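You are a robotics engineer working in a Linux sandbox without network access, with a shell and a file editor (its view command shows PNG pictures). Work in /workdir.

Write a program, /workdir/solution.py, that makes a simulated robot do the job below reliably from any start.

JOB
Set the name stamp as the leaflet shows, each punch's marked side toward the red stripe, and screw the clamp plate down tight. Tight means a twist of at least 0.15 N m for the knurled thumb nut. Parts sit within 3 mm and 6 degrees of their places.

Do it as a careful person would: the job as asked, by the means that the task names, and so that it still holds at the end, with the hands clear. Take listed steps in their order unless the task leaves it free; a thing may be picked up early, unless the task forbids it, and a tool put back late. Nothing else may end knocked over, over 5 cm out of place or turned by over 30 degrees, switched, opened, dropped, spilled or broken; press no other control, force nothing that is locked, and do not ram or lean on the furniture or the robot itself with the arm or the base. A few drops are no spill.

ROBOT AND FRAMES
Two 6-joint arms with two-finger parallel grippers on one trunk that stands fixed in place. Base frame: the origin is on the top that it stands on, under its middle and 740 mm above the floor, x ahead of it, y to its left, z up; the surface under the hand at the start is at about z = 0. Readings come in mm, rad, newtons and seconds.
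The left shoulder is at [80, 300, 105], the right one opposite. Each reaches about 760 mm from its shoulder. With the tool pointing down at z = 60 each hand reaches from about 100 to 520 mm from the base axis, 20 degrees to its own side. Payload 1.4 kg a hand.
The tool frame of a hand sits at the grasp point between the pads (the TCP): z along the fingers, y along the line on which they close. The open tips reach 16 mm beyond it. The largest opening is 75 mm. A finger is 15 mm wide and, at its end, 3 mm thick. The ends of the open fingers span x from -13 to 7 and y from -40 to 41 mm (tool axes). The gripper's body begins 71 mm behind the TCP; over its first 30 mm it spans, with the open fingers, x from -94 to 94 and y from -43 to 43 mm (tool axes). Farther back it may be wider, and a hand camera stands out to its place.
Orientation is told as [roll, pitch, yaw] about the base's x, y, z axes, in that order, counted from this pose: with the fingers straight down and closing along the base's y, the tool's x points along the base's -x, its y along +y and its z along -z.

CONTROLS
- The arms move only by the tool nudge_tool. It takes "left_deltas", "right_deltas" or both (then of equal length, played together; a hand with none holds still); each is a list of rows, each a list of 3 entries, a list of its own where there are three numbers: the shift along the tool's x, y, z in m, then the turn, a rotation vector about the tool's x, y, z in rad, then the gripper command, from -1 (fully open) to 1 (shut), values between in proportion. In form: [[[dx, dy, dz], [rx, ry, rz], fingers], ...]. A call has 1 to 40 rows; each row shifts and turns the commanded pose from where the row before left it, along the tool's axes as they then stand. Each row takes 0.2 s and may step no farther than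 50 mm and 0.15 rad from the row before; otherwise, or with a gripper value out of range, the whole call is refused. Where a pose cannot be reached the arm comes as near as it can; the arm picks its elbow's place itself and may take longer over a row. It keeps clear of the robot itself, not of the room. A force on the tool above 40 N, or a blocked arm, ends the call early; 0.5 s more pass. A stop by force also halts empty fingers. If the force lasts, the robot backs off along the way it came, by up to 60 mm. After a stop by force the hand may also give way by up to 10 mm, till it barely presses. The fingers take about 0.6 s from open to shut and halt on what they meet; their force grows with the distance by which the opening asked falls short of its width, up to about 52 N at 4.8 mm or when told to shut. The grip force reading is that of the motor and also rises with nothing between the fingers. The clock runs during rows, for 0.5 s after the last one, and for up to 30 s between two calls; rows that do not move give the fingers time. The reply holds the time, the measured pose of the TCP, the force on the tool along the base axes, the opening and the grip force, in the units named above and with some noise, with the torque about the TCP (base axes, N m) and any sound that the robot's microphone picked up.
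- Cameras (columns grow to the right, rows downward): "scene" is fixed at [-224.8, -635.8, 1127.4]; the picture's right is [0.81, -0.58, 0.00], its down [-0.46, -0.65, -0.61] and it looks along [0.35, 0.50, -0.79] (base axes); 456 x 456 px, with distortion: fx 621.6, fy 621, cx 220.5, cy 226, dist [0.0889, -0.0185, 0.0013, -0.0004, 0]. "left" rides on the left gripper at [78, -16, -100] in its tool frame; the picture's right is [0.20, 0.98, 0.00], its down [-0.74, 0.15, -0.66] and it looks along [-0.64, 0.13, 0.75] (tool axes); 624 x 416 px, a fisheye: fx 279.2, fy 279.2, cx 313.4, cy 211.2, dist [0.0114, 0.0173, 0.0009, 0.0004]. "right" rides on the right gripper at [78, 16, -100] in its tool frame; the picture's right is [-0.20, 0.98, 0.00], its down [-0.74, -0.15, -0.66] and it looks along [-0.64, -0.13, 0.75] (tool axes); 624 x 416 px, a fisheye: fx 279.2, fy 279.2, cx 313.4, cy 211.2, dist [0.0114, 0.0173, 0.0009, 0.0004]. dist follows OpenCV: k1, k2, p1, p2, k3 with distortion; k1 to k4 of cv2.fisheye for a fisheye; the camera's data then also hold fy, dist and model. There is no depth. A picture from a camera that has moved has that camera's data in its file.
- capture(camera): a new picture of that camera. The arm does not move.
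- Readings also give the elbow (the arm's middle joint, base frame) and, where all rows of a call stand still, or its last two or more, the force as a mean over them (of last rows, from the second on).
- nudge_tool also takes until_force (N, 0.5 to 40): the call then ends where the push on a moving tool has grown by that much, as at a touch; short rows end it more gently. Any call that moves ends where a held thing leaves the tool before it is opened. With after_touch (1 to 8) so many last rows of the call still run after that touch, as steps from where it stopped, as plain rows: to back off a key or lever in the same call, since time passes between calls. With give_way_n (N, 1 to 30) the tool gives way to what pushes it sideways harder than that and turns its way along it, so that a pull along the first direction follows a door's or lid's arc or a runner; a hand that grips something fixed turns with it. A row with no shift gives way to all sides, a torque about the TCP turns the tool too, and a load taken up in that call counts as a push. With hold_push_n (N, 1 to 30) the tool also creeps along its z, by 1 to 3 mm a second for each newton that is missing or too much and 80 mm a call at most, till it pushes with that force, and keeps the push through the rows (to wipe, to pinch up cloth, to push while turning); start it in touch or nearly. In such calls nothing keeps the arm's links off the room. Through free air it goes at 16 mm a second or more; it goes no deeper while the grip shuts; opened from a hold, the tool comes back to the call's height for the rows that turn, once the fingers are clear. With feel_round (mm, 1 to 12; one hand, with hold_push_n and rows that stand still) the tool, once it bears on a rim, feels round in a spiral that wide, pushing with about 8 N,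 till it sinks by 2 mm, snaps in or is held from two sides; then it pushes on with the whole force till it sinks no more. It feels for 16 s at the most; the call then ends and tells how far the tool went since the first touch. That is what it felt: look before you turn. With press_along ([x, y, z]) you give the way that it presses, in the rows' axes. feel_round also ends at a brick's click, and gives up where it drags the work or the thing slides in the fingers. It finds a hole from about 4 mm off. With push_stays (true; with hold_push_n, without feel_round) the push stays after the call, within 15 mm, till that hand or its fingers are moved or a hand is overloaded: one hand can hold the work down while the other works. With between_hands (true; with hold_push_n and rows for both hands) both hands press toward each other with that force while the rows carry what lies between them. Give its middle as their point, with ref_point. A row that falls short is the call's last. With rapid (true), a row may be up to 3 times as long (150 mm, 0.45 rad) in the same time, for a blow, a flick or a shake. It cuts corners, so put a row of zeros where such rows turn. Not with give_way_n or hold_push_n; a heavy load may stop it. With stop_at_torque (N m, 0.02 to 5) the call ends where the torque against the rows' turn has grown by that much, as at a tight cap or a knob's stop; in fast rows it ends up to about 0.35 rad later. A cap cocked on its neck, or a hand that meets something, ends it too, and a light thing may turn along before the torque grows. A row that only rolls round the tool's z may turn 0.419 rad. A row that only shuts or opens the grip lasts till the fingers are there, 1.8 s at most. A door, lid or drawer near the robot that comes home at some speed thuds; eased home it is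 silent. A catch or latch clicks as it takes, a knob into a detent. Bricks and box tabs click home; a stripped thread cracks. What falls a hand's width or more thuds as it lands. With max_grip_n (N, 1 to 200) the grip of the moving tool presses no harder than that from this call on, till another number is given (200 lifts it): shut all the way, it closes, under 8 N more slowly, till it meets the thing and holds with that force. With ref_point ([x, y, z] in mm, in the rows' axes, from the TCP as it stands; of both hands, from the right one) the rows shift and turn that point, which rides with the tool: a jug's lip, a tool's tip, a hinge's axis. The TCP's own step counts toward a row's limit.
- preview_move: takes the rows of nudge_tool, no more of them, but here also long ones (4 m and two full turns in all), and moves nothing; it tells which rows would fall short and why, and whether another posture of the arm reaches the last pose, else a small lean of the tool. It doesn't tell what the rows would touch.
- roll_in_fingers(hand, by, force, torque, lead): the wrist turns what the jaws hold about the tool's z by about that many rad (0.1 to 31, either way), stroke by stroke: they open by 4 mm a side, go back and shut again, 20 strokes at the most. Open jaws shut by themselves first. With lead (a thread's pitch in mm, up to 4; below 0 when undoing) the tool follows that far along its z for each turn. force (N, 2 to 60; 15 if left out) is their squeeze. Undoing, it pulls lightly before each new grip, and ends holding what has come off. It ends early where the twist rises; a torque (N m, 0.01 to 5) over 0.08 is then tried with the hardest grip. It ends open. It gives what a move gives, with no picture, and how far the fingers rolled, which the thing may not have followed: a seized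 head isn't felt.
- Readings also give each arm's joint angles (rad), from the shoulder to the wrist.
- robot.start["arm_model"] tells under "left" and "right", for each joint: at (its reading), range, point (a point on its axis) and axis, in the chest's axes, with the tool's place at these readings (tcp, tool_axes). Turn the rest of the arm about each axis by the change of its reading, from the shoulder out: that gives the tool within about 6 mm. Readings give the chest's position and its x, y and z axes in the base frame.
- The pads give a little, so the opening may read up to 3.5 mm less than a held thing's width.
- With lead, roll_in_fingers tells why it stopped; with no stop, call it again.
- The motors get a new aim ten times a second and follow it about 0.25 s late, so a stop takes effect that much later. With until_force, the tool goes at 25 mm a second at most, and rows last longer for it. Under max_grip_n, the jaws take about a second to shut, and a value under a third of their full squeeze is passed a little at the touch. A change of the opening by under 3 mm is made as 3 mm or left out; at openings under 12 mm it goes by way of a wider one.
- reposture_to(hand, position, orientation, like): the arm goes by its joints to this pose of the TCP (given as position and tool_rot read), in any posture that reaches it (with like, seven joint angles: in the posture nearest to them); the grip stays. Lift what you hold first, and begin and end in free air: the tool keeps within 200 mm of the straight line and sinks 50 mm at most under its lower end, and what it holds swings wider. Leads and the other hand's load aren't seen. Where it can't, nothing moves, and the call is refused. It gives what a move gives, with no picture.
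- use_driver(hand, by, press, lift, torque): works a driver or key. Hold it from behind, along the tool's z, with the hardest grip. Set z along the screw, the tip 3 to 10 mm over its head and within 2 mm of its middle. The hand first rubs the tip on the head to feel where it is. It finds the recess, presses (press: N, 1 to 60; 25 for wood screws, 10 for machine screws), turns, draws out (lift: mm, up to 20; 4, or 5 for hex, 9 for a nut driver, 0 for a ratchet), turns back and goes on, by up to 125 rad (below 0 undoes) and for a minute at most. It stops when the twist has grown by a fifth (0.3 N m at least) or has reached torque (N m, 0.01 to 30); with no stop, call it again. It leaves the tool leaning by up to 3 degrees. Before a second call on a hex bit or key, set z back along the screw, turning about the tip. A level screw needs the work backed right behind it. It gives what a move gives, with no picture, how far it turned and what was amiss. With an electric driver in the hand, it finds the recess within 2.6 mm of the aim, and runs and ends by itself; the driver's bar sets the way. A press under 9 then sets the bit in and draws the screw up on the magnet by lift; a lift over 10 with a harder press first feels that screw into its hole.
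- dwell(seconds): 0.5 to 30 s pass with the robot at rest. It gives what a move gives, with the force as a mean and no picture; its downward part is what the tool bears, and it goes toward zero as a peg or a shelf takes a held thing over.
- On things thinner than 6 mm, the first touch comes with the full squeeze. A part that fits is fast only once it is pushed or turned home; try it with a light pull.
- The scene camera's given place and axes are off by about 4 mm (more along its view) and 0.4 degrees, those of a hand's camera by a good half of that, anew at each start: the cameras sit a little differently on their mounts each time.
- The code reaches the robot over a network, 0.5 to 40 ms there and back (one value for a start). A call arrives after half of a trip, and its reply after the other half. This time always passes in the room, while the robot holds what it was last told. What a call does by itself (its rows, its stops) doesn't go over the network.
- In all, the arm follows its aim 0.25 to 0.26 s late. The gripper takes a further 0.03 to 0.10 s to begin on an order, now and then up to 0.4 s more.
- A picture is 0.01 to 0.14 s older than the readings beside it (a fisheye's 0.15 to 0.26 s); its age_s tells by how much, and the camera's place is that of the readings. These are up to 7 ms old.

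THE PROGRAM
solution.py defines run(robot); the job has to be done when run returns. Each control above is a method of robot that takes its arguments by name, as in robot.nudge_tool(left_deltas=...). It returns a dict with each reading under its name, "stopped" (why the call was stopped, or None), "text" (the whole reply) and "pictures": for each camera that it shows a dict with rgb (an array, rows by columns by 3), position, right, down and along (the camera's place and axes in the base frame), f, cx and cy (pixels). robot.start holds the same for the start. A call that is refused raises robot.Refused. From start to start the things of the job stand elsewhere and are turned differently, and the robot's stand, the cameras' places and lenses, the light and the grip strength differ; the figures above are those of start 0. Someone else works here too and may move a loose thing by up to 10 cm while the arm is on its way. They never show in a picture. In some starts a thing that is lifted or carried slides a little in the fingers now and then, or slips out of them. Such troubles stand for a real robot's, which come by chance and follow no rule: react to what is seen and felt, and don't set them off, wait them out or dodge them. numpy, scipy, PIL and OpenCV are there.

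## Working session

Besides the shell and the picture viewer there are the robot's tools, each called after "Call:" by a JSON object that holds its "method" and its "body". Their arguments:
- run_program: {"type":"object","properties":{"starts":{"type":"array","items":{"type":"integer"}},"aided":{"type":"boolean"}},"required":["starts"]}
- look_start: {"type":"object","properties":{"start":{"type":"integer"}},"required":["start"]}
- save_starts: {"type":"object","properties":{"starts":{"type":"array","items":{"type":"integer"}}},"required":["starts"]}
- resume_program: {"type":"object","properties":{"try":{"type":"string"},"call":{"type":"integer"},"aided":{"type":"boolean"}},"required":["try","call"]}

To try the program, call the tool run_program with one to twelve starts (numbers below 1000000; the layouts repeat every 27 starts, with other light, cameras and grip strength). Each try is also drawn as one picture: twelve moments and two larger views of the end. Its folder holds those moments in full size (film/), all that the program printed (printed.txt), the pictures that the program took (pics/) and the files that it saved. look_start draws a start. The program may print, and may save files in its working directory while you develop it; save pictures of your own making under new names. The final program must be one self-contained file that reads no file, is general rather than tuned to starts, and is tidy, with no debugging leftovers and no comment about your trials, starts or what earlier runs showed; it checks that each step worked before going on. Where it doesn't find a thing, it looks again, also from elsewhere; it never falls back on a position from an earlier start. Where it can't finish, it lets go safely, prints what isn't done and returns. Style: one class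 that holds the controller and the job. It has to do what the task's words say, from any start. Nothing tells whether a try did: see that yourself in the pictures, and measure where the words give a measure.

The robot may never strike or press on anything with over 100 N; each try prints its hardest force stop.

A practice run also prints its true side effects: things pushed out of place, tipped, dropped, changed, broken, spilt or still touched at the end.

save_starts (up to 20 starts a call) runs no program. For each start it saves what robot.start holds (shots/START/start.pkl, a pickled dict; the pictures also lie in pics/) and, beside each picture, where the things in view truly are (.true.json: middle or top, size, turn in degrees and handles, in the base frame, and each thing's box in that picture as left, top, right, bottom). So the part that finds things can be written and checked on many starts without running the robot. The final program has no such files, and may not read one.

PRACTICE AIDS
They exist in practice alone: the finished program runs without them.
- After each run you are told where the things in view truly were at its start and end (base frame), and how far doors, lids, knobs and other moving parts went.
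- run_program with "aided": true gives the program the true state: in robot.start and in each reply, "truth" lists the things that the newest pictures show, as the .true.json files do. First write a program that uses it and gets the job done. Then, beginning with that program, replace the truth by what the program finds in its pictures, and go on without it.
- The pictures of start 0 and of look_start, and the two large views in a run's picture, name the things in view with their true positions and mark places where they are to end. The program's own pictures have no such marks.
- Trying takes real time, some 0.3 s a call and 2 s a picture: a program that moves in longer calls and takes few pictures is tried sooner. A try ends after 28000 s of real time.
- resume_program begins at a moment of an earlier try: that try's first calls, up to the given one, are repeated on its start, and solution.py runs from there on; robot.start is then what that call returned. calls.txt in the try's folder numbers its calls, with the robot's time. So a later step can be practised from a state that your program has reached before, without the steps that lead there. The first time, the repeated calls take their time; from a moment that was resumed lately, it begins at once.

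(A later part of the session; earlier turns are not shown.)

Call:
{"method": "run_program", "body": {"starts": [0,12,16,1,5,23], "aided": true}}

```text
start 0: the program ran to its end; ended at 908 s after 426 calls; force stops 0; side effects: none; picture: runs/021_start0/film.png
truly, at the start (base frame, mm): letter punch middle [223.0, -336.0, 25.0], turned -54.0 degrees; letter punch middle [398.0, 201.0, 25.0], turned -53.0 degrees; letter punch middle [160.0, 103.0, 16.0], turned -21.0 degrees; letter punch middle [318.0, 99.0, 25.0], turned 90.0 degrees; letter punch middle [342.0, 156.0, 25.0], turned 174.0 degrees; letter punch middle [493.0, -276.0, 25.0], turned 100.0 degrees; letter punch middle [437.0, 258.0, 25.0], turned -17.0 degrees; letter punch middle [444.0, 96.0, 25.0], turned 41.0 degrees; letter punch middle [236.0, 225.0, 25.0], turned 177.0 degrees; letter punch middle [477.0, -12.0, 25.0], turned -133.0 degrees; letter punch middle [165.0, -53.0, 16.0], turned -60.0 degrees; letter punch middle [442.0, 15.0, 25.0], turned -61.0 degrees; clamp plate middle [260.0, 0.0, 22.0], turned -90.0 degrees; knurled thumb nut middle [488.0, 32.0, 14.0], turned 168.0 degrees; knurled thumb nut middle [467.0, -143.0, 14.0], turned 55.0 degrees; spare punch middle [326.0, -276.0, 25.0], turned -85.0 degrees
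truly, at the end (base frame, mm): letter punch middle [223.0, -336.0, 25.0], turned -54.0 degrees; letter punch middle [398.0, 201.0, 25.0], turned -53.0 degrees; letter punch middle [160.0, 103.0, 16.0], turned -21.0 degrees; letter punch middle [318.0, 99.0, 25.0], turned 90.0 degrees; letter punch middle [170.0, -259.0, 16.0], turned -154.0 degrees; letter punch middle [342.0, 156.0, 25.0], turned 174.0 degrees; letter punch middle [493.0, -276.0, 25.0], turned 100.0 degrees; letter punch middle [437.0, 258.0, 25.0], turned -17.0 degrees; letter punch middle [444.0, 96.0, 25.0], turned 41.0 degrees; letter punch middle [236.0, 225.0, 25.0], turned 177.0 degrees; letter punch middle [477.0, -12.0, 25.0], turned -133.0 degrees; letter punch middle [165.0, -53.0, 16.0], turned -60.0 degrees; letter punch middle [442.0, 15.0, 25.0], turned -61.0 degrees; clamp plate middle [376.0, 0.0, 30.0], turned -90.0 degrees; knurled thumb nut middle [376.0, 112.0, 38.0], turned 33.0 degrees; knurled thumb nut middle [375.0, 74.0, 38.0], turned 76.0 degrees
Trouble with the clamp plate: sabotage.
Trouble with the clamp plate: sabotage.
Trouble with the clamp plate: sabotage.
Trouble with the clamp plate: sabotage.
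Trouble with the left nut: sabotage.
Trouble with the left nut: sabotage.

start 12: the program ran to its end; ended at 617 s after 297 calls; force stops 0; side effects: none; picture: runs/021_start12/film.png
truly, at the start (base frame, mm): letter punch middle [143.0, -161.0, 25.0], turned -23.0 degrees; letter punch middle [261.0, 16.0, 25.0], turned -29.0 degrees; letter punch middle [115.0, 24.0, 16.0], turned -31.0 degrees; letter punch middle [390.0, 270.0, 25.0], turned 34.0 degrees; letter punch middle [152.0, -198.0, 25.0], turned -75.0 degrees; letter punch middle [385.0, -5.0, 25.0], turned 28.0 degrees; letter punch middle [350.0, -292.0, 25.0], turned 14.0 degrees; letter punch middle [443.0, 285.0, 25.0], turned 137.0 degrees; letter punch middle [314.0, -164.0, 25.0], turned 7.0 degrees; letter punch middle [149.0, 92.0, 25.0], turned -126.0 degrees; letter punch middle [435.0, 158.0, 25.0], turned 90.0 degrees; letter punch middle [232.0, -285.0, 25.0], turned 32.0 degrees; letter punch middle [398.0, 70.0, 25.0], turned -30.0 degrees; clamp plate middle [210.0, 50.0, 22.0], turned -90.0 degrees; knurled thumb nut middle [402.0, 219.0, 14.0], turned -79.0 degrees; knurled thumb nut middle [426.0, -23.0, 14.0], turned 173.0 degrees
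truly, at the end (base frame, mm): letter punch middle [143.0, -161.0, 25.0], turned -23.0 degrees; letter punch middle [240.0, 27.0, 17.0], turned 116.0 degrees; letter punch middle [115.0, 24.0, 16.0], turned -31.0 degrees; letter punch middle [390.0, 270.0, 25.0], turned 34.0 degrees; letter punch middle [152.0, -198.0, 25.0], turned -75.0 degrees; letter punch middle [385.0, -5.0, 25.0], turned 28.0 degrees; letter punch middle [350.0, -292.0, 25.0], turned 14.0 degrees; letter punch middle [443.0, 285.0, 25.0], turned 137.0 degrees; letter punch middle [314.0, -164.0, 25.0], turned 7.0 degrees; letter punch middle [147.0, 93.0, 25.0], turned -121.0 degrees; letter punch middle [435.0, 158.0, 25.0], turned 90.0 degrees; letter punch middle [232.0, -285.0, 25.0], turned 32.0 degrees; letter punch middle [398.0, 70.0, 25.0], turned -30.0 degrees; clamp plate middle [285.0, 46.0, 25.0], turned -91.0 degrees; knurled thumb nut middle [402.0, 219.0, 14.0], turned -79.0 degrees; knurled thumb nut middle [426.0, -23.0, 14.0], turned 173.0 degrees
Trouble with the clamp plate: sabotage.
Trouble with the clamp plate: the plate is not found.
Trouble with the clamp plate: the plate is no longer where it was seen.
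Trouble with the clamp plate: sabotage.
Trouble with the clamp plate: sabotage.
Trouble with the clamp plate: sabotage.
Trouble with the clamp plate: the plate can't be reached.
Trouble with the clamp plate: the plate can't be reached.
Not done: the clamp plate, the left nut.

start 16: the program ran to its end; ended at 583 s after 260 calls; force stops 0; side effects: none; picture: runs/021_start16/film.png
truly, at the start (base frame, mm): letter punch middle [233.0, -216.0, 25.0], turned -122.0 degrees; letter punch middle [315.0, 195.0, 25.0], turned -152.0 degrees; letter punch middle [170.0, 299.0, 16.0], turned 118.0 degrees; letter punch middle [460.0, 190.0, 25.0], turned 32.0 degrees; letter punch middle [173.0, 99.0, 16.0], turned -89.0 degrees; letter punch middle [464.0, 86.0, 25.0], turned -1.0 degrees; letter punch middle [467.0, -282.0, 25.0], turned 167.0 degrees; letter punch middle [378.0, 293.0, 25.0], turned 145.0 degrees; letter punch middle [449.0, -32.0, 25.0], turned -14.0 degrees; letter punch middle [211.0, 337.0, 25.0], turned 96.0 degrees; letter punch middle [466.0, 121.0, 25.0], turned 114.0 degrees; letter punch middle [167.0, 61.0, 16.0], turned -4.0 degrees; letter punch middle [498.0, 20.0, 25.0], turned 71.0 degrees; clamp plate middle [260.0, 50.0, 22.0], turned -90.0 degrees; knurled thumb nut middle [421.0, 239.0, 14.0], turned 7.0 degrees; knurled thumb nut middle [489.0, -150.0, 14.0], turned -3.0 degrees
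truly, at the end (base frame, mm): letter punch middle [233.0, -216.0, 25.0], turned -122.0 degrees; letter punch middle [315.0, 195.0, 25.0], turned -152.0 degrees; letter punch middle [170.0, 299.0, 16.0], turned 118.0 degrees; letter punch middle [460.0, 190.0, 25.0], turned 32.0 degrees; letter punch middle [173.0, 99.0, 16.0], turned -89.0 degrees; letter punch middle [464.0, 86.0, 25.0], turned -1.0 degrees; letter punch middle [467.0, -282.0, 25.0], turned 167.0 degrees; letter punch middle [378.0, 293.0, 25.0], turned 145.0 degrees; letter punch middle [449.0, -32.0, 25.0], turned -14.0 degrees; letter punch middle [211.0, 337.0, 25.0], turned 96.0 degrees; letter punch middle [466.0, 121.0, 25.0], turned 114.0 degrees; letter punch middle [167.0, 61.0, 16.0], turned -4.0 degrees; letter punch middle [498.0, 20.0, 25.0], turned 71.0 degrees; clamp plate middle [330.0, 17.0, 24.0], turned -90.0 degrees; knurled thumb nut middle [421.0, 239.0, 14.0], turned 7.0 degrees; knurled thumb nut middle [489.0, -150.0, 14.0], turned -3.0 degrees
Trouble with the clamp plate: sabotage.
Trouble with the clamp plate: sabotage.
Trouble with the clamp plate: the plate can't be reached.
Trouble with the clamp plate: the plate is not found.
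Trouble with the clamp plate: the plate can't be reached.
Trouble with the clamp plate: the plate is not found.
Trouble with the clamp plate: the plate can't be reached.
Trouble with the clamp plate: the plate can't be reached.
Not done: the clamp plate, the left nut.

start 1: the program crashed; ended at 1103 s after 542 calls; force stops 0; side effects: none; picture: runs/021_start1/film.png
truly, at the start (base frame, mm): letter punch middle [184.0, -231.0, 25.0], turned 152.0 degrees; letter punch middle [267.0, 23.0, 25.0], turned -75.0 degrees; letter punch middle [118.0, 195.0, 16.0], turned -99.0 degrees; letter punch middle [390.0, 223.0, 25.0], turned -118.0 degrees; letter punch middle [158.0, 16.0, 25.0], turned -155.0 degrees; letter punch middle [266.0, 123.0, 25.0], turned -116.0 degrees; letter punch middle [347.0, -215.0, 25.0], turned 158.0 degrees; letter punch middle [340.0, 395.0, 25.0], turned 104.0 degrees; letter punch middle [389.0, -51.0, 25.0], turned -162.0 degrees; letter punch middle [240.0, 458.0, 25.0], turned 69.0 degrees; letter punch middle [397.0, 115.0, 25.0], turned -47.0 degrees; letter punch middle [179.0, -79.0, 25.0], turned -161.0 degrees; letter punch middle [398.0, -110.0, 25.0], turned 76.0 degrees; clamp plate middle [210.0, 100.0, 22.0], turned -90.0 degrees; knurled thumb nut middle [428.0, 273.0, 14.0], turned 11.0 degrees; knurled thumb nut middle [403.0, 63.0, 14.0], turned -179.0 degrees
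truly, at the end (base frame, mm): letter punch middle [340.0, 33.0, 31.0], turned -90.0 degrees; letter punch middle [340.0, 53.0, 31.0], turned -90.0 degrees; letter punch middle [266.0, 269.0, 17.0], turned -118.0 degrees; letter punch middle [390.0, 223.0, 25.0], turned -118.0 degrees; letter punch middle [158.0, 16.0, 25.0], turned -155.0 degrees; letter punch middle [266.0, 123.0, 25.0], turned -116.0 degrees; letter punch middle [347.0, -215.0, 25.0], turned 158.0 degrees; letter punch middle [340.0, 395.0, 25.0], turned 104.0 degrees; letter punch middle [389.0, -51.0, 25.0], turned -162.0 degrees; letter punch middle [240.0, 458.0, 25.0], turned 69.0 degrees; letter punch middle [397.0, 115.0, 25.0], turned -47.0 degrees; letter punch middle [179.0, -79.0, 25.0], turned -161.0 degrees; letter punch middle [398.0, -110.0, 25.0], turned 76.0 degrees; clamp plate middle [210.0, 100.0, 22.0], turned -90.0 degrees; knurled thumb nut middle [428.0, 273.0, 14.0], turned 11.0 degrees; knurled thumb nut middle [403.0, 63.0, 14.0], turned -179.0 degrees
Trouble with punch 3 of line 1: sabotage.
Trouble with punch 3 of line 1: the punch is no longer where it was seen.
Trouble with punch 3 of line 1: the punch is no longer where it was seen.
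Trouble with punch 3 of line 1: the punch is no longer where it was seen.
Traceback (most recent call last):
  File "solution.py", line 1925, in run
    s.work()
    ~~~~~~^^
  File "solution.py", line 1850, in work
    self.troubles = 0 if self.attempt(task, self.recover, step) else self.troubles + 1
                         ~~~~~~~~~~~~^^^^^^^^^^^^^^^^^^^^^^^^^^
  File "solution.py", line 1908, in attempt
    return super().attempt(task, *a)
           ~~~~~~~~~~~~~~~^^^^^^^^^^
  File "solution.py", line 1832, in attempt
    action()
    ~~~~~~^^
  File "solution.py", line 1618, in set_punch
    arm = self.fetch("punch", LINES[seat[0]][1][seat[1]], finish)
  File "solution.py", line 1966, in fetch
    arm = super().fetch(kind, letter, finish)
  File "solution.py", line 1546, in fetch
    self.rescue(link.thing)
    ~~~~~~~~~~~^^^^^^^^^^^^
  File "solution.py", line 1523, in rescue
    self.pick(self.arms[a], thing, inv(thing.pose) @ tools[g])
    ~~~~~~~~~^^^^^^^^^^^^^^^^^^^^^^^^^^^^^^^^^^^^^^^^^^^^^^^^^
  File "solution.py", line 1436, in pick
    self.grip(arm, 0)
    ~~~~~~~~~^^^^^^^^
  File "solution.py", line 543, in grip
    self.send(arm, [arm.aim] * 2)
    ~~~~~~~~~^^^^^^^^^^^^^^^^^^^^
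  File "solution.py", line 476, in send
    reply = self.robot.nudge_tool(**self.rows(arm, part), **options)
  File "solution.py", line 1877, in call
    raise KeyError("time limit of the harness")
KeyError: 'time limit of the harness'

start 5: the program crashed; ended at 1104 s after 576 calls; force stops 1, the hardest at 40 N; side effects: none; picture: runs/021_start5/film.png
truly, at the start (base frame, mm): letter punch middle [273.0, -303.0, 25.0], turned 136.0 degrees; letter punch middle [497.0, 277.0, 25.0], turned -146.0 degrees; letter punch middle [188.0, 40.0, 25.0], turned 15.0 degrees; letter punch middle [432.0, 57.0, 25.0], turned -131.0 degrees; letter punch middle [194.0, -96.0, 25.0], turned 67.0 degrees; letter punch middle [470.0, 42.0, 25.0], turned -44.0 degrees; letter punch middle [419.0, -206.0, 25.0], turned -115.0 degrees; letter punch middle [373.0, 334.0, 25.0], turned 35.0 degrees; letter punch middle [504.0, -157.0, 25.0], turned -28.0 degrees; letter punch middle [237.0, 359.0, 25.0], turned -112.0 degrees; letter punch middle [400.0, 250.0, 25.0], turned -129.0 degrees; letter punch middle [255.0, -179.0, 25.0], turned -39.0 degrees; letter punch middle [478.0, -83.0, 25.0], turned -27.0 degrees; clamp plate middle [260.0, 50.0, 22.0], turned -90.0 degrees; knurled thumb nut middle [479.0, 87.0, 14.0], turned -168.0 degrees; knurled thumb nut middle [465.0, -39.0, 14.0], turned -2.0 degrees
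truly, at the end (base frame, mm): letter punch middle [390.0, -16.0, 31.0], turned -90.0 degrees; letter punch middle [390.0, 3.0, 31.0], turned -91.0 degrees; letter punch middle [390.0, 22.0, 31.0], turned -90.0 degrees; letter punch middle [454.0, 138.0, 25.0], turned -121.0 degrees; letter punch middle [390.0, 59.0, 31.0], turned -90.0 degrees; letter punch middle [320.0, 212.0, 17.0], turned 129.0 degrees; letter punch middle [286.0, 277.0, 25.0], turned -80.0 degrees; letter punch middle [457.0, 196.0, 25.0], turned 120.0 degrees; letter punch middle [504.0, -157.0, 25.0], turned -28.0 degrees; letter punch middle [390.0, 40.0, 31.0], turned -90.0 degrees; letter punch middle [400.0, 250.0, 25.0], turned -129.0 degrees; letter punch middle [390.0, 79.0, 31.0], turned -90.0 degrees; letter punch middle [478.0, -83.0, 25.0], turned -26.0 degrees; clamp plate middle [260.0, 50.0, 22.0], turned -90.0 degrees; knurled thumb nut middle [479.0, 87.0, 14.0], turned -168.0 degrees; knurled thumb nut middle [465.0, -39.0, 14.0], turned -2.0 degrees
Trouble with punch 1 of line 1: stopped in row 4 (right hand): the force on the tool passed its limit at 40 N (the readings are from after the stop); the commanded pose is now the measured one.
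Trouble with punch 3 of line 1: sabotage.
Trouble with punch 4 of line 1: sabotage.
Trouble with punch 5 of line 1: sabotage.
Trouble with punch 6 of line 1: sabotage.
Trouble with punch 6 of line 1: the punch is no longer where it was seen.
Trouble with punch 6 of line 1: the punch was missed by the fingers.
Trouble with punch 7 of line 1: sabotage.
Traceback (most recent call last):
  File "solution.py", line 1925, in run
    s.work()
    ~~~~~~^^
  File "solution.py", line 1850, in work
    self.troubles = 0 if self.attempt(task, self.recover, step) else self.troubles + 1
                         ~~~~~~~~~~~~^^^^^^^^^^^^^^^^^^^^^^^^^^
  File "solution.py", line 1908, in attempt
    return super().attempt(task, *a)
           ~~~~~~~~~~~~~~~^^^^^^^^^^
  File "solution.py", line 1832, in attempt
    action()
    ~~~~~~^^
  File "solution.py", line 1618, in set_punch
    arm = self.fetch("punch", LINES[seat[0]][1][seat[1]], finish)
  File "solution.py", line 1966, in fetch
    arm = super().fetch(kind, letter, finish)
  File "solution.py", line 1551, in fetch
    self.pick(link.arm, link.thing, link.grasp)
    ~~~~~~~~~^^^^^^^^^^^^^^^^^^^^^^^^^^^^^^^^^^
  File "solution.py", line 1427, in pick
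    place = self.measure(self.hover(arm, thing.pose @ grasp), thing)
                         ~~~~~~~~~~^^^^^^^^^^^^^^^^^^^^^^^^^
  File "solution.py", line 1413, in hover
    return self.look(arm)
           ~~~~~~~~~^^^^^
  File "solution.py", line 1896, in look
    v = super().look(arm)
  File "solution.py", line 750, in look
    picture = self.robot.capture(camera=arm.name)["pictures"][arm.name]
              ~~~~~~~~~~~~~~~~~~^^^^^^^^^^^^^^^^^
  File "solution.py", line 1877, in call
    raise KeyError("time limit of the harness")
KeyError: 'time limit of the harness'

start 23: the program ran to its end; ended at 1002 s after 511 calls; force stops 0; side effects: none; picture: runs/021_start23/film.png
truly, at the start (base frame, mm): letter punch middle [224.0, -215.0, 25.0], turned 169.0 degrees; letter punch middle [365.0, 162.0, 25.0], turned -126.0 degrees; letter punch middle [162.0, -51.0, 16.0], turned -67.0 degrees; letter punch middle [501.0, 39.0, 25.0], turned -59.0 degrees; letter punch middle [205.0, -373.0, 25.0], turned 57.0 degrees; letter punch middle [438.0, -98.0, 25.0], turned -3.0 degrees; letter punch middle [436.0, -308.0, 25.0], turned 47.0 degrees; letter punch middle [408.0, 204.0, 25.0], turned -127.0 degrees; letter punch middle [502.0, -278.0, 25.0], turned 38.0 degrees; letter punch middle [264.0, 262.0, 25.0], turned 87.0 degrees; letter punch middle [314.0, -37.0, 25.0], turned 74.0 degrees; letter punch middle [285.0, -358.0, 25.0], turned -40.0 degrees; letter punch middle [427.0, -183.0, 25.0], turned 179.0 degrees; clamp plate middle [260.0, -50.0, 22.0], turned -90.0 degrees; knurled thumb nut middle [466.0, 178.0, 14.0], turned 41.0 degrees; knurled thumb nut middle [477.0, -160.0, 14.0], turned -153.0 degrees
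truly, at the end (base frame, mm): letter punch middle [391.0, -116.0, 31.0], turned -90.0 degrees; letter punch middle [390.0, -98.0, 31.0], turned -90.0 degrees; letter punch middle [390.0, -78.0, 31.0], turned -90.0 degrees; letter punch middle [391.0, -60.0, 31.0], turned -90.0 degrees; letter punch middle [390.0, -40.0, 31.0], turned -91.0 degrees; letter punch middle [390.0, -21.0, 31.0], turned -90.0 degrees; letter punch middle [450.0, -11.0, 17.0], turned 81.0 degrees; letter punch middle [408.0, 204.0, 25.0], turned -127.0 degrees; letter punch middle [502.0, -278.0, 25.0], turned 38.0 degrees; letter punch middle [264.0, 262.0, 25.0], turned 87.0 degrees; letter punch middle [314.0, -37.0, 25.0], turned 74.0 degrees; letter punch middle [285.0, -358.0, 25.0], turned -40.0 degrees; letter punch middle [462.0, -68.0, 17.0], turned 95.0 degrees; clamp plate middle [260.0, -50.0, 22.0], turned -90.0 degrees; knurled thumb nut middle [466.0, 178.0, 14.0], turned 41.0 degrees; knurled thumb nut middle [477.0, -160.0, 14.0], turned -153.0 degrees
Trouble with punch 3 of line 1: sabotage.
Trouble with punch 4 of line 1: the punch is no longer where it was seen.
Trouble with punch 4 of line 1: sabotage.
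Trouble with punch 5 of line 1: a pose is out of reach.
Trouble with punch 6 of line 1: sabotage.
Trouble with punch 6 of line 1: the punch is no longer where it was seen.
Trouble with punch 6 of line 1: the punch was missed by the fingers.
Trouble with punch 7 of line 1: sabotage.
Trouble with punch 7 of line 1: the punch is no longer where it was seen.
Trouble with punch 7 of line 1: the punch is no longer where it was seen.
Trouble with punch 7 of line 1: the punch is no longer where it was seen.
Trouble with punch 7 of line 1: the punch is no longer where it was seen.
Trouble with punch 7 of line 1: the punch was missed by the fingers.
Trouble with punch 7 of line 1: the punch is no longer where it was seen.
Trouble with punch 7 of line 1: the punch is no longer where it was seen.
Not done: punch 7 of line 1, punch 8 of line 1.
```

```bash
cd /workdir && sed -n '/== punch 1 of line 1/,/TROUBLE/p' runs/021_start5/log.txt | head -24 | cut -c1-170; echo; sed -n '/== punch 1 of line 1/,/== punch 2/p' runs/019_start5/log.txt | head -24 | cut -c1-170
```

```text
60 141 == punch 1 of line 1 real 162 cpu 37 MB 329
60 141   plan D [ -72. -353.] 4.3 direct right 20.0 0.0
64 156    measure punch D [ 0.28 -0.76  0.    0.    0.   -0.64] 0.95
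66 160    at grasp [0.64 0.17 0.93 0.15 0.36 0.21]
67 162    holds 16.7 [0.54 0.17 1.08 0.15 0.36 0.21]
68 163   !! stopped in row 4 (right hand): the force on the tool passed its limit at 40 N (the readings are from after the stop); the commanded pose is now the measured o
68 163 TROUBLE punch 1 of line 1 stopped in row 4 (right hand): the force on the tool passed its limit at 40 N (the readings are from after the stop); the commanded pose 
68 163 == punch 1 of line 1 real 179 cpu 39 MB 378
75 177    put [-0.72  1.35  1.42]
77 180   plan D [ -97. -283.] 4.5 direct right 15.0 0.0
80 182    measure punch D [ 0.17 -0.68  0.    0.    0.   -1.82] 0.98
82 187    at grasp [ 0.79 -0.26  0.64 -0.18  0.07  0.4 ]
83 188    holds 11.2 [ 0.71  0.14  0.37 -0.28  0.01  0.45]
92 201    over [4.32 1.68 1.22] [  9.49 -12.06  -0.13]
93 202    dipped [ 4.06  3.68 -0.58] [ 10.22 -12.09  -0.3 ]
94 204    cornered [ 0.39 -0.55 -4.16] [  9.77 -11.92  -0.09]
95 207    upright [ 0.11 -0.24 -5.52] [-0.29 -0.27  0.07]
96 209    down [  0.93   0.27 -11.73] [-0.15  0.07 -0.13]
98 212 == punch 2 of line 1 real 232 cpu 42 MB 378
101 222   mark I [151.79 226.81] -1 0.75794846 0.50
101 222   plan I [152. 227.] 17.4 left 15.0 0.0 -> [ -96. -172.] [0. 0. 1.] 1 1
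105 228    measure punch I [ 0.02 -0.02  0.    0.    0.   -0.13] 0.98
111 236    at grasp [-0.22 -1.63  1.1  -0.04 -0.05 -0.07]
112 237    holds 11.2 [-0.28 -1.03  1.11 -0.02 -0.06  0.04]

60 136 == punch 1 of line 1 real 186 cpu 32
60 136 base [-344.92  -49.99    0.  ] [-361.42  -49.25   -9.07] [-356.33  -51.47   -2.92]
60 136   plan D [ -72. -353.] 4.2 direct right 15.0 0.0
64 151    measure punch D [ 0.09 -0.59  0.    0.    0.   -0.39] 0.98
70 159    at grasp [ 2.16 -1.11  1.14  0.32  0.5   0.01]
71 160    holds 11.2 [ 2.44 -1.17  0.76  0.3   0.5  -0.11]
77 171    over [3.41 2.62 3.62] [  9.95 -11.64   0.08]
78 173    dipped [0.04 4.12 1.07] [ 10.58 -11.36  -0.02]
79 175    cornered [-0.9  -0.74 -1.86] [  9.94 -11.77   0.08]
80 178    upright [-1.77 -0.35 -4.73] [ 0.27 -0.03  0.52]
81 180    down [ -1.3   -0.65 -10.6 ] [-0.14  0.17  0.05]
84 183    measure punch D [ 0.08 -0.37  0.    0.    0.    0.44] 0.97
84 183 == punch 2 of line 1 real 247 cpu 34
```

```bash
cd /workdir && grep -A200 -m1 SABOTAGE runs/021_start1/log.txt | grep -v "at grasp\|strays nut\|^[0-9 ]*things" | cut -c1-200 | head -44
```

```text
129 260 SABOTAGE punch V [-76.16 -31.29  53.59]
130 261 TROUBLE punch 3 of line 1 sabotage
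130 261 == punch 3 of line 1 real 277 cpu 38 MB 365
141 277 strays punch [([-68.0, -34.0], 74)]
141 277   examine punch [-68.32 -33.76  40.4 ] 3 match 0.33 rival 0.29 free 0.43 [-70.81 -38.98  32.9 ] [0.04 1.   0.  ] [-77.52 -33.04  27.85] [0.95 0.01 0.33]
143 287   examine punch [-68.32 -33.76  40.4 ] 3 match 0.37 rival 0.34 free 0.42 [-70.57 -28.01  32.9 ] [ 0.03 -1.    0.  ] [-77.62 -32.78  28.68] [ 0.95 -0.01  0.32]
145 293   examine punch [-68.32 -33.76  40.4 ] 3 match 0.34 rival 0.23 free 0.34 [-70.56 -39.    32.9 ] [0.03 1.   0.  ] [-70.56 -39.    32.9 ] [0.03 1.   0.  ]
147 298   examine punch [-68.32 -33.76  40.4 ] 3 match 0.36 rival 0.28 free 0.35 [-70.7  -28.45  32.9 ] [ 0.04 -1.    0.  ] [-70.96 -28.46  32.26] [ 0.05 -1.    0.03]
147 298   mark S [-116.12 -179.26] 1 0.2850991 0.48
147 298   mark S [ 102.99 -210.01] 1 0.028473502 0.57
147 298   mark I [ 30.04 -56.98] 1 0.43251994 0.17
147 298   plan I [ 30. -57.] 17.7 left 25.0 3.0 -> [ -76. -220.] [0. 0. 1.] 1 1
150 311    measure punch I [5.3  3.71 0.   0.   0.   4.83] 0.55
150 311 TROUBLE punch 3 of line 1 the punch is no longer where it was seen
150 311 == punch 3 of line 1 real 342 cpu 55 MB 365
158 322 strays punch []
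158 322   mark S [-28.94  22.85] -1 0.043996926 0.58
158 322   plan punch [-71. -28.] 18.8 left 105.0 3.0 -> [-41. 164.] [1. 0. 0.] 1 142
160 339    measure punch None [ 0.   -0.87 -2.08  3.77  0.   -0.  ] 0.29
160 339 TROUBLE punch 3 of line 1 the punch is no longer where it was seen
160 339 == punch 3 of line 1 real 382 cpu 70 MB 365
170 354 strays punch [([-70.0, -30.0], 78)]
170 354   examine punch [-70.08 -30.1   40.4 ] 2 match 0.31 rival 0.26 free 0.31 [-71.19 -34.25  32.9 ] [0.01 1.   0.  ] [-70.75 -34.99  32.5 ] [ 0.01  1.   -0.02]
172 357   examine punch [-70.08 -30.1   40.4 ] 3 match 0.23 rival 0.21 free 0.45 [-77.48 -30.86  32.9 ] [ 0.99 -0.17  0.  ] [-77.79 -33.44  27.4 ] [ 0.94 -0.    0.35]
172 357   mark I [ 34.07 -40.96] 1 0.5590257 0.32
172 357   mark I [ 34.07 -40.96] 1 0.53902876 0.29
172 357   mark I [ 34.07 -40.96] 1 0.46634445 0.25
172 357   plan I [ 34. -41.] 19.3 left 5.0 3.0 -> [-24. 168.] [0. 0. 1.] 1 1
174 364    measure punch I [ 4.06 -4.01  0.    0.    0.   -3.05] 0.45
174 364 TROUBLE punch 3 of line 1 the punch is no longer where it was seen
174 364 == punch 3 of line 1 real 419 cpu 80 MB 365
182 376 strays punch []
182 376   plan punch [-78. -33.] 19.4 left 90.0 3.0 -> [-49. 172.] [1. 0. 0.] 1 153
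184 394    measure punch None [ 0.4   0.14  1.11  1.7   0.09 -0.62] 0.45
189 401    holds 11.0 [ 0.94 -0.13 -0.58  0.23 -0.13 -0.06]
194 413    put [ 0.13 -0.47 -0.54]
198 420 strays punch [([-28.0, 164.0], 93)]
200 423   examine punch [-28.15 164.26  24.2 ] 2 match 0.57 rival 0.39 free 0.58 [-26.17 176.64  16.7 ] [-0.17 -0.98  0.  ] [-25.68 176.96  14.75] [-0.19 -0.98  0.08]
200 423   plan punch [-26. 177.] inf direct left 0
200 423   rescue punch [-28.42 163.84  16.7 ] 3.3 left 80.00589291142006 -10.0 6.0 0.053731452207623466
203 438    measure punch None [ 0.   -0.38 -0.   -1.45  0.    0.  ] 0.53
206 444    holds 17.0 [-0.37  0.6   1.22 -0.12 -0.14 -0.05]
211 454    put [-1.4   0.46  0.4 ]
215 460 strays punch [([-38.0, 167.0], 99)]
```

```bash
cd /workdir && wc -l src/*.py && cat build.sh && cat src/a_head.py src/b_geometry.py
```

```text
  111 src/a_head.py
  260 src/b_geometry.py
  172 src/c_motion.py
  413 src/d_vision.py
   99 src/e_room.py
  245 src/f_search.py
  289 src/g_handle.py
  270 src/h_job.py
 1859 total
# usage: sh build.sh [dev [SCENARIO_FILE] | final]
cd /workdir; cat src/[a-z]_*.py > dev/job.py
if [ "$1" = dev ]; then cat dev/job.py dev/harness.py $2 > solution.py; fi
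if [ "$1" = final ]; then grep -v '# DBG$' dev/job.py | cat -s > /tmp/s.py; python3 dev/tidy.py; fi
python3 -m py_compile dev/job.py solution.py
"""Sets the name stamp: the punches into the holder, the clamp plate on top, both nuts tight.

Lengths are in mm, angles in rad. Places are kept in the frame of the felt mat: its origin is on
the table under the mat's middle, x points away from the robot, y to the left and z up. The arms'
readings are too far off for this job, so every hand picture is matched to the edges of the mat,
the holder and the plate, and that match keeps a model of each arm calibrated.
"""
import re
from functools import cache, partial
from types import SimpleNamespace

import cv2
import numpy as np
from numpy.linalg import inv, norm
from scipy import ndimage
from scipy.spatial.transform import Rotation
from scipy.special import expit

X, Y, Z = np.eye(3)

# The job. Each line: the x of its row on the holder, and its letters from right to left.
LINES = ((15, "DIVRASHA"), (-15, "BRASS"))
SEATS = [(row, index) for row, (_, letters) in enumerate(LINES) for index in range(len(letters))]
PITCH = 19.0
TIGHT, WRIST_FRICTION = 0.15, 0.18

# The station. Sizes come as half lengths in x and y.
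MAT, MAT_TOP = (159.3, 369.2), 9.2
HOLDER, HOLDER_TOP, HOLDER_X = (31.2, 128.1), 27.5, 30.0
POCKET, POCKET_FLOOR = (9.15, 7.6), 15.5
STUD_Y, STUD_TOP = 112.0, 43.0
PLATE, PLATE_THICK, PLATE_X, REST_TOP = (28.22, 127.25), 6.0, -85.0, 19.4
SLOTS = ((15, (6.74, 75.15)), (-15, (6.74, 46.64)))
LEAFLET_HALF, LEAFLET_LEAN = 210.0, 0.53
NUT_RADIUS, NUT_HOLE, NUT_HIGH, THREAD, THREAD_START = 12.4, 3.6, 10.7, 1.25, 40.3

# A punch: the origin is under its foot and its marked side faces -y. Boxes: half x, half y, z, z.
FOOT, SHANK = (7.3, 8.8, 0.0, 11.0), (7.5, 5.8, 11.0, 30.0)
FACE_Z, MARK_Z, GRIP_Z = 31.25, 20.0, 22.5
STROKES = {
    "A": [[(-4, -4.1), (0, 4.2), (4, -4.1)], [(-2.5, -1.65), (2.5, -1.65)]],
    "B": [[(-4.1, .2), (2.5, .1), (3.5, 2.8), (1.6, 4.2), (-4.1, 4.2), (-4.1, -4.2), (2, -4.2),
           (4.2, -2.9), (3.2, .5)]],
    "D": [[(-4.1, -4.2), (-4.1, 4.2), (.85, 4.2), (4.1, 2.2), (4.1, -2.2), (.85, -4.2),
           (-4.1, -4.2)]],
    "E": [[(4.1, 4.2), (-4.1, 4.2), (-4.1, -4.2), (4.1, -4.2)], [(-4.1, 0), (2.1, 0)]],
    "H": [[(-4.1, -4.2), (-4.1, 4.2)], [(4.1, -4.2), (4.1, 4.2)], [(-4.1, 0), (4.1, 0)]],
    "I": [[(0, -4.2), (0, 4.2)], [(-2.1, 4.2), (2.1, 4.2)], [(-2.1, -4.2), (2.1, -4.2)]],
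    "K": [[(-4, -4.1), (-4, 4.1)], [(4, 4.1), (-3.9, -.9)], [(-1.2, .9), (4, -4.1)]],
    "L": [[(-4.1, 4.1), (-4.1, -4.2), (4, -4.2)]],
    "R": [[(-4.1, -4.1), (-4.1, 4.2), (2, 4.2), (4.2, 2.6), (3.1, -.1), (-4.1, -.5)],
          [(-.2, -.3), (3.9, -4.1)]],
    "S": [[(3.9, 3.1), (1.8, 4.3), (-2, 4.3), (-4.1, 2.8), (-3.6, .75), (3.6, -.75), (4.1, -2.8),
           (2, -4.3), (-1.8, -4.3), (-3.9, -3.1)]],
    "V": [[(-4, 4.2), (0, -4.1), (4, 4.2)]],
}
SYMMETRIC = "HIS"
# How well the edges of a thing have to match those of the pictures when it is first found.
OUTLINE_MATCH = {"punch": 0.33, "nut": 0.48}

# The channels that are made of each picture. PLAIN is low only for dark grey, as on the fingers.
LIGHT, GREEN, BLUE, PLAIN = range(4)

# An arm: the step to each joint and its axis, from the shoulder out, then the step to the TCP.
LINKS = ((0, 0, 105), (20, 0, 0), (0, 0, 264), (-60, 0, 245), (0, 0, 74.5), (0, 0, 0))
AXES = (Z, Y, Y, Y, X, Z)
TCP = np.array([44, 0, 165.8])
LOW = np.array([-2.58, -1.536, 0.035, -1.536, -1.536, -2.059])
HIGH = np.array([2.58, 2.059, 3.054, 1.536, 1.536, 2.059])
STIFFNESS = np.array([80, 80, 80, 10, 10, 10])
DOWN = np.diag([-1.0, 1, -1, 1])
PARKED = np.array([0.35, 0.0, 1.55, 1.35, 0, 0])

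# Spread of an arm's calibration: base twist, joint zeros, sag, slack, tool twist, local twist.
ARM_SPREAD = np.array([15, 15, 8, .02, .025, .03] + [.03] * 6 + [0, .01, .01, .015, .015, 0]
                      + [.002] * 6 + [3, 3, 3, .01, .01, .01] + [.4, .4, .4, .002, .002, .002])
ARM_SLACK = np.array([-.003, -.001, 0, -.002, -.003, -.004])
# How far a joint's aim has to lead it: friction, friction per load, offset, offset per load.
LEAD = np.array([[9, 0, 0, 0], [0, 19, 0, 2], [4, 14, 0, 2],
                 [14, 0, 0, 20], [14, 20, 0, 35], [14, 0, 0, 0]]) * 1e-3

# The hand in the tool frame, as cross-sections (z, x from, x to, y from, y to). A finger's y counts
# from its pad; the camera's is that of the left hand.
FINGER = ((16, -6, 7, 0, 2.5), (2, -18, 7.5, 0, 4.5), (-22, -38, 8.5, 0, 11), (-42, -60, 9.5, 0, 18),
          (-58, -94, 11, 0, 25), (-72, -94, 11, 0, 25))
PALM = ((-60, -94, 11, -47, 47), (-92, -94, 11, -47, 47))
WRIST = ((-92, -78, -10, -35, 35), (-205, -78, -10, -35, 35))
CAMERA = ((-93, 68, 96, -31, -1), (-105, 0, 96, -31, -1), (-135, -10, 85, -31, -1))
# Balls around the left hand, by which the robot keeps it off its own body: middle and radius.
BALLS = np.array([(-43, 0, -85, 69), (83, -20, -124, 15), (-23, 0, -42, 62)])
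# The edges that a finger shows its camera: from, to, the side that is not finger.
FINGER_EDGES = (((7, 2, 14), (7.5, 4, 2), Y), ((7.5, 3.9, -2), (9, 11.2, -30), Y),
                ((6, .8, 14.8), (6, 2, 14.8), X + Z), ((5, .6, 16), (-5, .6, 16), -Y),
                ((-9, .35, 12), (-36, 1.5, -20), -Y))

# The height map that keeps the hands off things: its half size, and how much its layers are grown.
RELIEF_SPAN = np.array([460, 720])
RELIEF_GROWTH = np.array([0, 2, 4, 7, 12])
# Hands and what they carry travel above this height, which nothing on the table reaches.
CEILING = 49.0

# How wide the fingers open for each kind of thing, and between which gaps they hold it.
OPENING = {"punch": 27.0, "nut": 39.0, "plate": 75.0}
HOLD = {"punch": (8.5, 36), "nut": (8.5, 29), "plate": (52, 59)}
WIDE = 46.0
# What it costs to put a thing down and grasp it anew, on the scale of StampSetter.effort.
REGRASP = 12.0
# How far the hand may lean, in degrees, while it turns a nut.
NUT_LEANS = np.array([0, 10])
# How a punch is turned about the leading corner of its foot as it enters its pocket.
TILT = np.radians([10, -12, 0])


def pose(shift=(0, 0, 0), turn=(0, 0, 0)):
    """Rigid transforms from shifts and rotation vectors; leading axes broadcast."""
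    shift, turn = np.broadcast_arrays(np.array(shift, float), np.array(turn, float))
    out = np.zeros(shift.shape[:-1] + (4, 4))
    out[..., :3, :3] = Rotation.from_rotvec(turn.reshape(-1, 3).copy()).as_matrix().reshape(
        shift.shape + (3,))
    out[..., :3, 3] = shift
    out[..., 3, 3] = 1
    return out


def turned(axis, angle):
    return pose(turn=np.multiply.outer(angle, axis))


def twisted(six):
    return pose(six[..., :3], six[..., 3:])


def twist(m):
    """Shift and rotation vector of rigid transforms, the reverse of twisted."""
    turn = Rotation.from_matrix(m[..., :3, :3].reshape(-1, 3, 3)).as_rotvec()
    return np.concatenate([m[..., :3, 3], turn.reshape(m.shape[:-2] + (3,))], -1)


def moved(m, points):
    return np.asarray(points, float) @ np.swapaxes(m[..., :3, :3], -1, -2) + m[..., None, :3, 3]


def about(point, change):
    """A change of pose that is given about a point instead of the origin."""
    return pose(point) @ change @ pose(-point)


def heading(m):
    return np.arctan2(m[..., 1, 0], m[..., 0, 0])


def grid(*axes):
    """All combinations of the given values, one a row."""
    return np.stack(np.meshgrid(*axes, indexing="ij"), -1).reshape(-1, len(axes)).astype(float)


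def lowest(values):
    """The indices of the least of some values."""
    return np.unravel_index(np.argmin(values), np.shape(values))


def box(place, half_x, half_y, bottom, top):
    """A box as the pose of its middle and its half lengths."""
    return place @ pose((0, 0, (bottom + top) / 2)), np.array([half_x, half_y, (top - bottom) / 2])


def corners(solid):
    return moved(solid[0], grid((-1, 1), (-1, 1), (-1, 1)) * solid[1])


def skin(sections, step):
    """Points on the surface through a row of cross-sections, one array for each stretch."""
    stretches = []
    for a, b in zip(sections, sections[1:]):
        points = []
        for z, x0, x1, y0, y1 in np.linspace(a, b, int(abs(b[0] - a[0]) / step) + 2):
            xs, ys = (np.linspace(p, q, int((q - p) / step) + 2) for p, q in ((x0, x1), (y0, y1)))
            points += [grid(xs, (y0, y1), z), grid((x0, x1), ys[1:-1], z)]
        stretches.append(np.vstack(points))
    return stretches


def chain(q):
    """The frames of an arm's joints and of its tool, from the foot of the arm."""
    frames = [np.eye(4)]
    for i, (link, axis) in enumerate(zip(LINKS, AXES)):
        frames.append(frames[-1] @ pose(link, np.multiply.outer(q[..., i], axis)))
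    return frames[1:] + [frames[-1] @ pose(TCP)]


def joints_for(tool):
    """The joint angles, elbow up, for tool poses; NaN where they are out of reach."""
    wrist = tool[..., :3, 3] - tool[..., :3, :3] @ TCP - LINKS[0]
    swing = np.arctan2(wrist[..., 1], wrist[..., 0])
    r = turned(Z, -swing) @ tool
    pitch = np.arctan2(r[..., 0, 2], r[..., 2, 2]) % (2 * np.pi)
    out = np.hypot(wrist[..., 0], wrist[..., 1]) - LINKS[1][0] - LINKS[4][2] * np.sin(pitch)
    up = wrist[..., 2] - LINKS[4][2] * np.cos(pitch)
    upper, fore = norm(LINKS[2]), norm(LINKS[3])
    cosine = (out ** 2 + up ** 2 - upper ** 2 - fore ** 2) / (2 * upper * fore)
    bend = np.arccos(np.where(abs(cosine) < 1, cosine, np.nan))
    shoulder = np.arctan2(out, up) - np.arctan2(fore * np.sin(bend), upper + fore * np.cos(bend))
    elbow = bend - np.arctan2(LINKS[3][0], LINKS[3][2])
    return np.stack([swing, shoulder, elbow, pitch - shoulder - elbow,
                     -np.arcsin(r[..., 1, 2]), np.arctan2(r[..., 1, 0], r[..., 1, 1])], -1)


def torques(q, point, force):
    """The torque about each joint, in N m, of a force at a point of the tool."""
    frames = chain(q)
    at = moved(frames[-1], [point])[..., 0, :]
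    return np.stack([np.cross(f[..., :3, :3] @ axis, at - f[..., :3, 3]) @ force
                     for f, axis in zip(frames, AXES)], -1) / 1000


def load(q):
    """The lever of the hand's weight about each joint, in units of 300 mm."""
    return torques(q, (-44, 0, -110), Z) / 0.3


def eased(count):
    """Fractions of a way for so many rows, slow at both ends."""
    return (1 - np.cos(np.linspace(0, np.pi, max(int(count), 1) + 1)[1:])) / 2


def camera_pose(picture):
    axes = np.column_stack([picture["right"], picture["down"], picture["along"]])
    return pose(picture["position"], Rotation.from_matrix(axes).as_rotvec())


def pixels(lens, points):
    """Columns and rows of points that are given in the camera's axes."""
    x, y, z = np.moveaxis(points, -1, 0)
    k = lens["dist"]
    if lens["model"] == "fisheye":
        radius = np.hypot(x, y) + 1e-9
        angle = np.minimum(np.arctan2(radius, z), 1.8)
        scale = angle * np.polyval([k[3], k[2], k[1], k[0], 1], angle ** 2) / radius
    else:
        scale = np.polyval([k[4], k[1], k[0], 1], (x * x + y * y) / z ** 2) / z
    return np.stack([lens["f"] * x * scale + lens["cx"], lens["fy"] * y * scale + lens["cy"]], -1)


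def project(view, points):
    return pixels(view.lens, (points - view.pose[:3, 3]) @ view.pose[:3, :3])


def sample(image, where, outside=0.0):
    """An image's values at columns and rows."""
    return ndimage.map_coordinates(image, [where[..., 1], where[..., 0]], order=1, cval=outside)


def edge(start, end, side, channel, step=4.0, fine=False):
    """Points along an edge as rows: place, direction, the side on which the channel is higher,
    the channel, and whether the edge is too near to others for a wide search."""
    length = norm(np.subtract(end, start))
    points = np.linspace(start, end, max(3, int(length / step)))
    rest = np.r_[np.subtract(end, start) / length, side, channel, fine]
    return np.hstack([points, np.tile(rest, (len(points), 1))])


def rectangle(middle, half, inward, channel, trim, **options):
    """The edges of a level rectangle; inward is 1 where the channel is higher inside, else -1."""
    return np.vstack([edge(middle + out * far - along * (long - trim),
                           middle + out * far + along * (long - trim),
                           -inward * out, channel, **options)
                      for axis, along, far, long in ((X, Y, *half), (Y, X, *half[::-1]))
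                      for out in (axis, -axis)])


def stroke_image(letter, points, blur):
    """How white a punch's mirrored letter is at points of its face."""
    a, b = (np.array([p for line in STROKES[letter] for p in line[part]]) * (-1, 1)
            for part in (slice(None, -1), slice(1, None)))
    offset = points[..., None, :2] - a
    along = np.clip((offset * (b - a)).sum(-1) / ((b - a) ** 2).sum(-1), 0, 1)
    return expit((1 - norm(offset - along[..., None] * (b - a), axis=-1).min(-1)) / blur)


def best_place(points, image, patches, angles):
    """Where a pattern of weighted rectangles (weight, x, y, half x, half y) best fits a top view."""
    cell = points[1, 0, 0] - points[0, 0, 0]
    reach = int(max(np.hypot(abs(x) + a, abs(y) + b) for _, x, y, a, b in patches) / cell)
    steps = cell * np.arange(-reach, reach + 1)
    scores = []
    for angle in angles:
        local = moved(turned(Z, -angle), grid(steps, steps, 0))
        pattern = sum(weight * (abs(local[:, 0] - x) < a) * (abs(local[:, 1] - y) < b)
                      for weight, x, y, a, b in patches).reshape(len(steps), -1)
        scores.append(cv2.filter2D(image.astype(np.float32), -1, pattern / abs(pattern).sum(),
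                                   borderType=cv2.BORDER_CONSTANT))
    turn, *at = lowest(-np.array(scores))
    return pose(points[tuple(at)], angles[turn] * Z)


def plane(xs, ys, z):
    return grid(xs, ys, z).reshape(len(xs), len(ys), 3)


def hand_poses(points, yaws, leans, back=0.0):
    """Tool poses that point at given places from above. A lean tips the hand to its camera's side."""
    return (pose(points, np.multiply.outer(yaws, Z)) @ DOWN @ turned(Y, -np.radians(leans))
            @ pose(np.multiply.outer(back, -Z)))


@cache
def creases(kind):
    """Points along the edges of a punch or a nut, as rows of four vectors: the place, the stretch
    of edge that it stands for, and the normals of the faces that show it."""
    if kind == "nut":
        rims = [(radius * X + z * Z, radius / 10 * Y, up, side) for z, up in ((0, -Z), (NUT_HIGH, Z))
                for radius, side in ((NUT_RADIUS, X), (NUT_HOLE, up))]
        return moved(turned(Z, np.radians(np.arange(0, 360, 12))), np.vstack(rims)).reshape(-1, 4, 3)
    rows = []
    for place, half in (box(np.eye(4), *part) for part in (FOOT, SHANK)):
        for along, first, second in ((X, Y, Z), (Y, X, Z), (Z, X, Y)):
            for a, b, step in grid((-1, 1), (-1, 1), (-0.7, -0.25, 0.25, 0.7)):
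                point = place[:3, 3] + (a * first + b * second + step * along) * half
                waist = abs(point[2] - FOOT[3]) < 0.1 and along is not Z
                rows.append((point, 0.3 * along * half, a * first, a * first if waist else b * second))
    return np.array(rows)


def body(kind):
    """Points along the edges of a punch or a nut, the corners included."""
    places, stretches = creases(kind)[:, :2].swapaxes(0, 1)
    return np.vstack([places - stretches, places + stretches])


def middle_of(thing):
    return moved(thing.pose, body(thing.kind)).mean(0)


def resting(kind, tilts):
    """Poses of a thing that touches the ground with its middle over the origin, for given tilts
    in degrees about x and y."""
    turns = pose(turn=np.radians(np.c_[tilts, np.zeros(len(tilts))]))
    points = moved(turns, body(kind))
    return pose(-np.c_[points[..., :2].mean(1), points[..., 2].min(1)]) @ turns


def grasps_of(kind):
    """The ways to grasp a thing: tool poses in its frame, with their leans and their drawbacks."""
    quarters = np.pi / 2 * np.arange(4)
    height, options = {
        "plate": (5, (quarters[1::2], range(-30, 31, 5), (0, 2), 0)),
        "nut": (8, (np.radians(range(0, 360, 15)), range(-70, 71, 10), (0, 3), 0)),
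        "punch": (GRIP_Z, (quarters, np.r_[-135:-60:7.5, -60:60:5, 60:136:7.5], (0, 3, 6),
                           (0, -9, -17)))}[kind]
    yaws, leans, backs, lows = grid(*options).T
    # A punch is held a little aside, so that the fingers pass its neighbour in the holder.
    aside = -3.0 * (kind == "punch") * (abs(np.cos(yaws)) > 0.5) * (abs(leans) < 35)
    points = np.outer(height + lows, Z) + np.outer(aside, X)
    return SimpleNamespace(poses=hand_poses(points, yaws, leans, backs + 10), leans=leans,
                           drawbacks=backs / 2 + 3 * (lows != 0), low=lows != 0)


def best_route(first, costs, finish, drawbacks):
    """The cheapest way from a first grasp over stopovers to a last grasp; the costs are given by
    arm, stopover and grasp. Gives its cost, the first arm and grasp, and the stopovers."""
    onward, route = finish, []
    for _ in range(4):
        pick = costs + (onward + drawbacks)[:, None]
        put = costs + pick.min((0, 2))[:, None] + REGRASP
        onward = np.minimum(finish, put.min(1))
    total = first + put.min(1)
    arm, grasp = lowest(total)
    while not route or (len(route) < 4 and onward[arm, grasp] < finish[arm, grasp]):
        route.append(put[arm, :, grasp].argmin())
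        arm, grasp = lowest(pick[:, route[-1]])
    return total.min(), lowest(total), route
```

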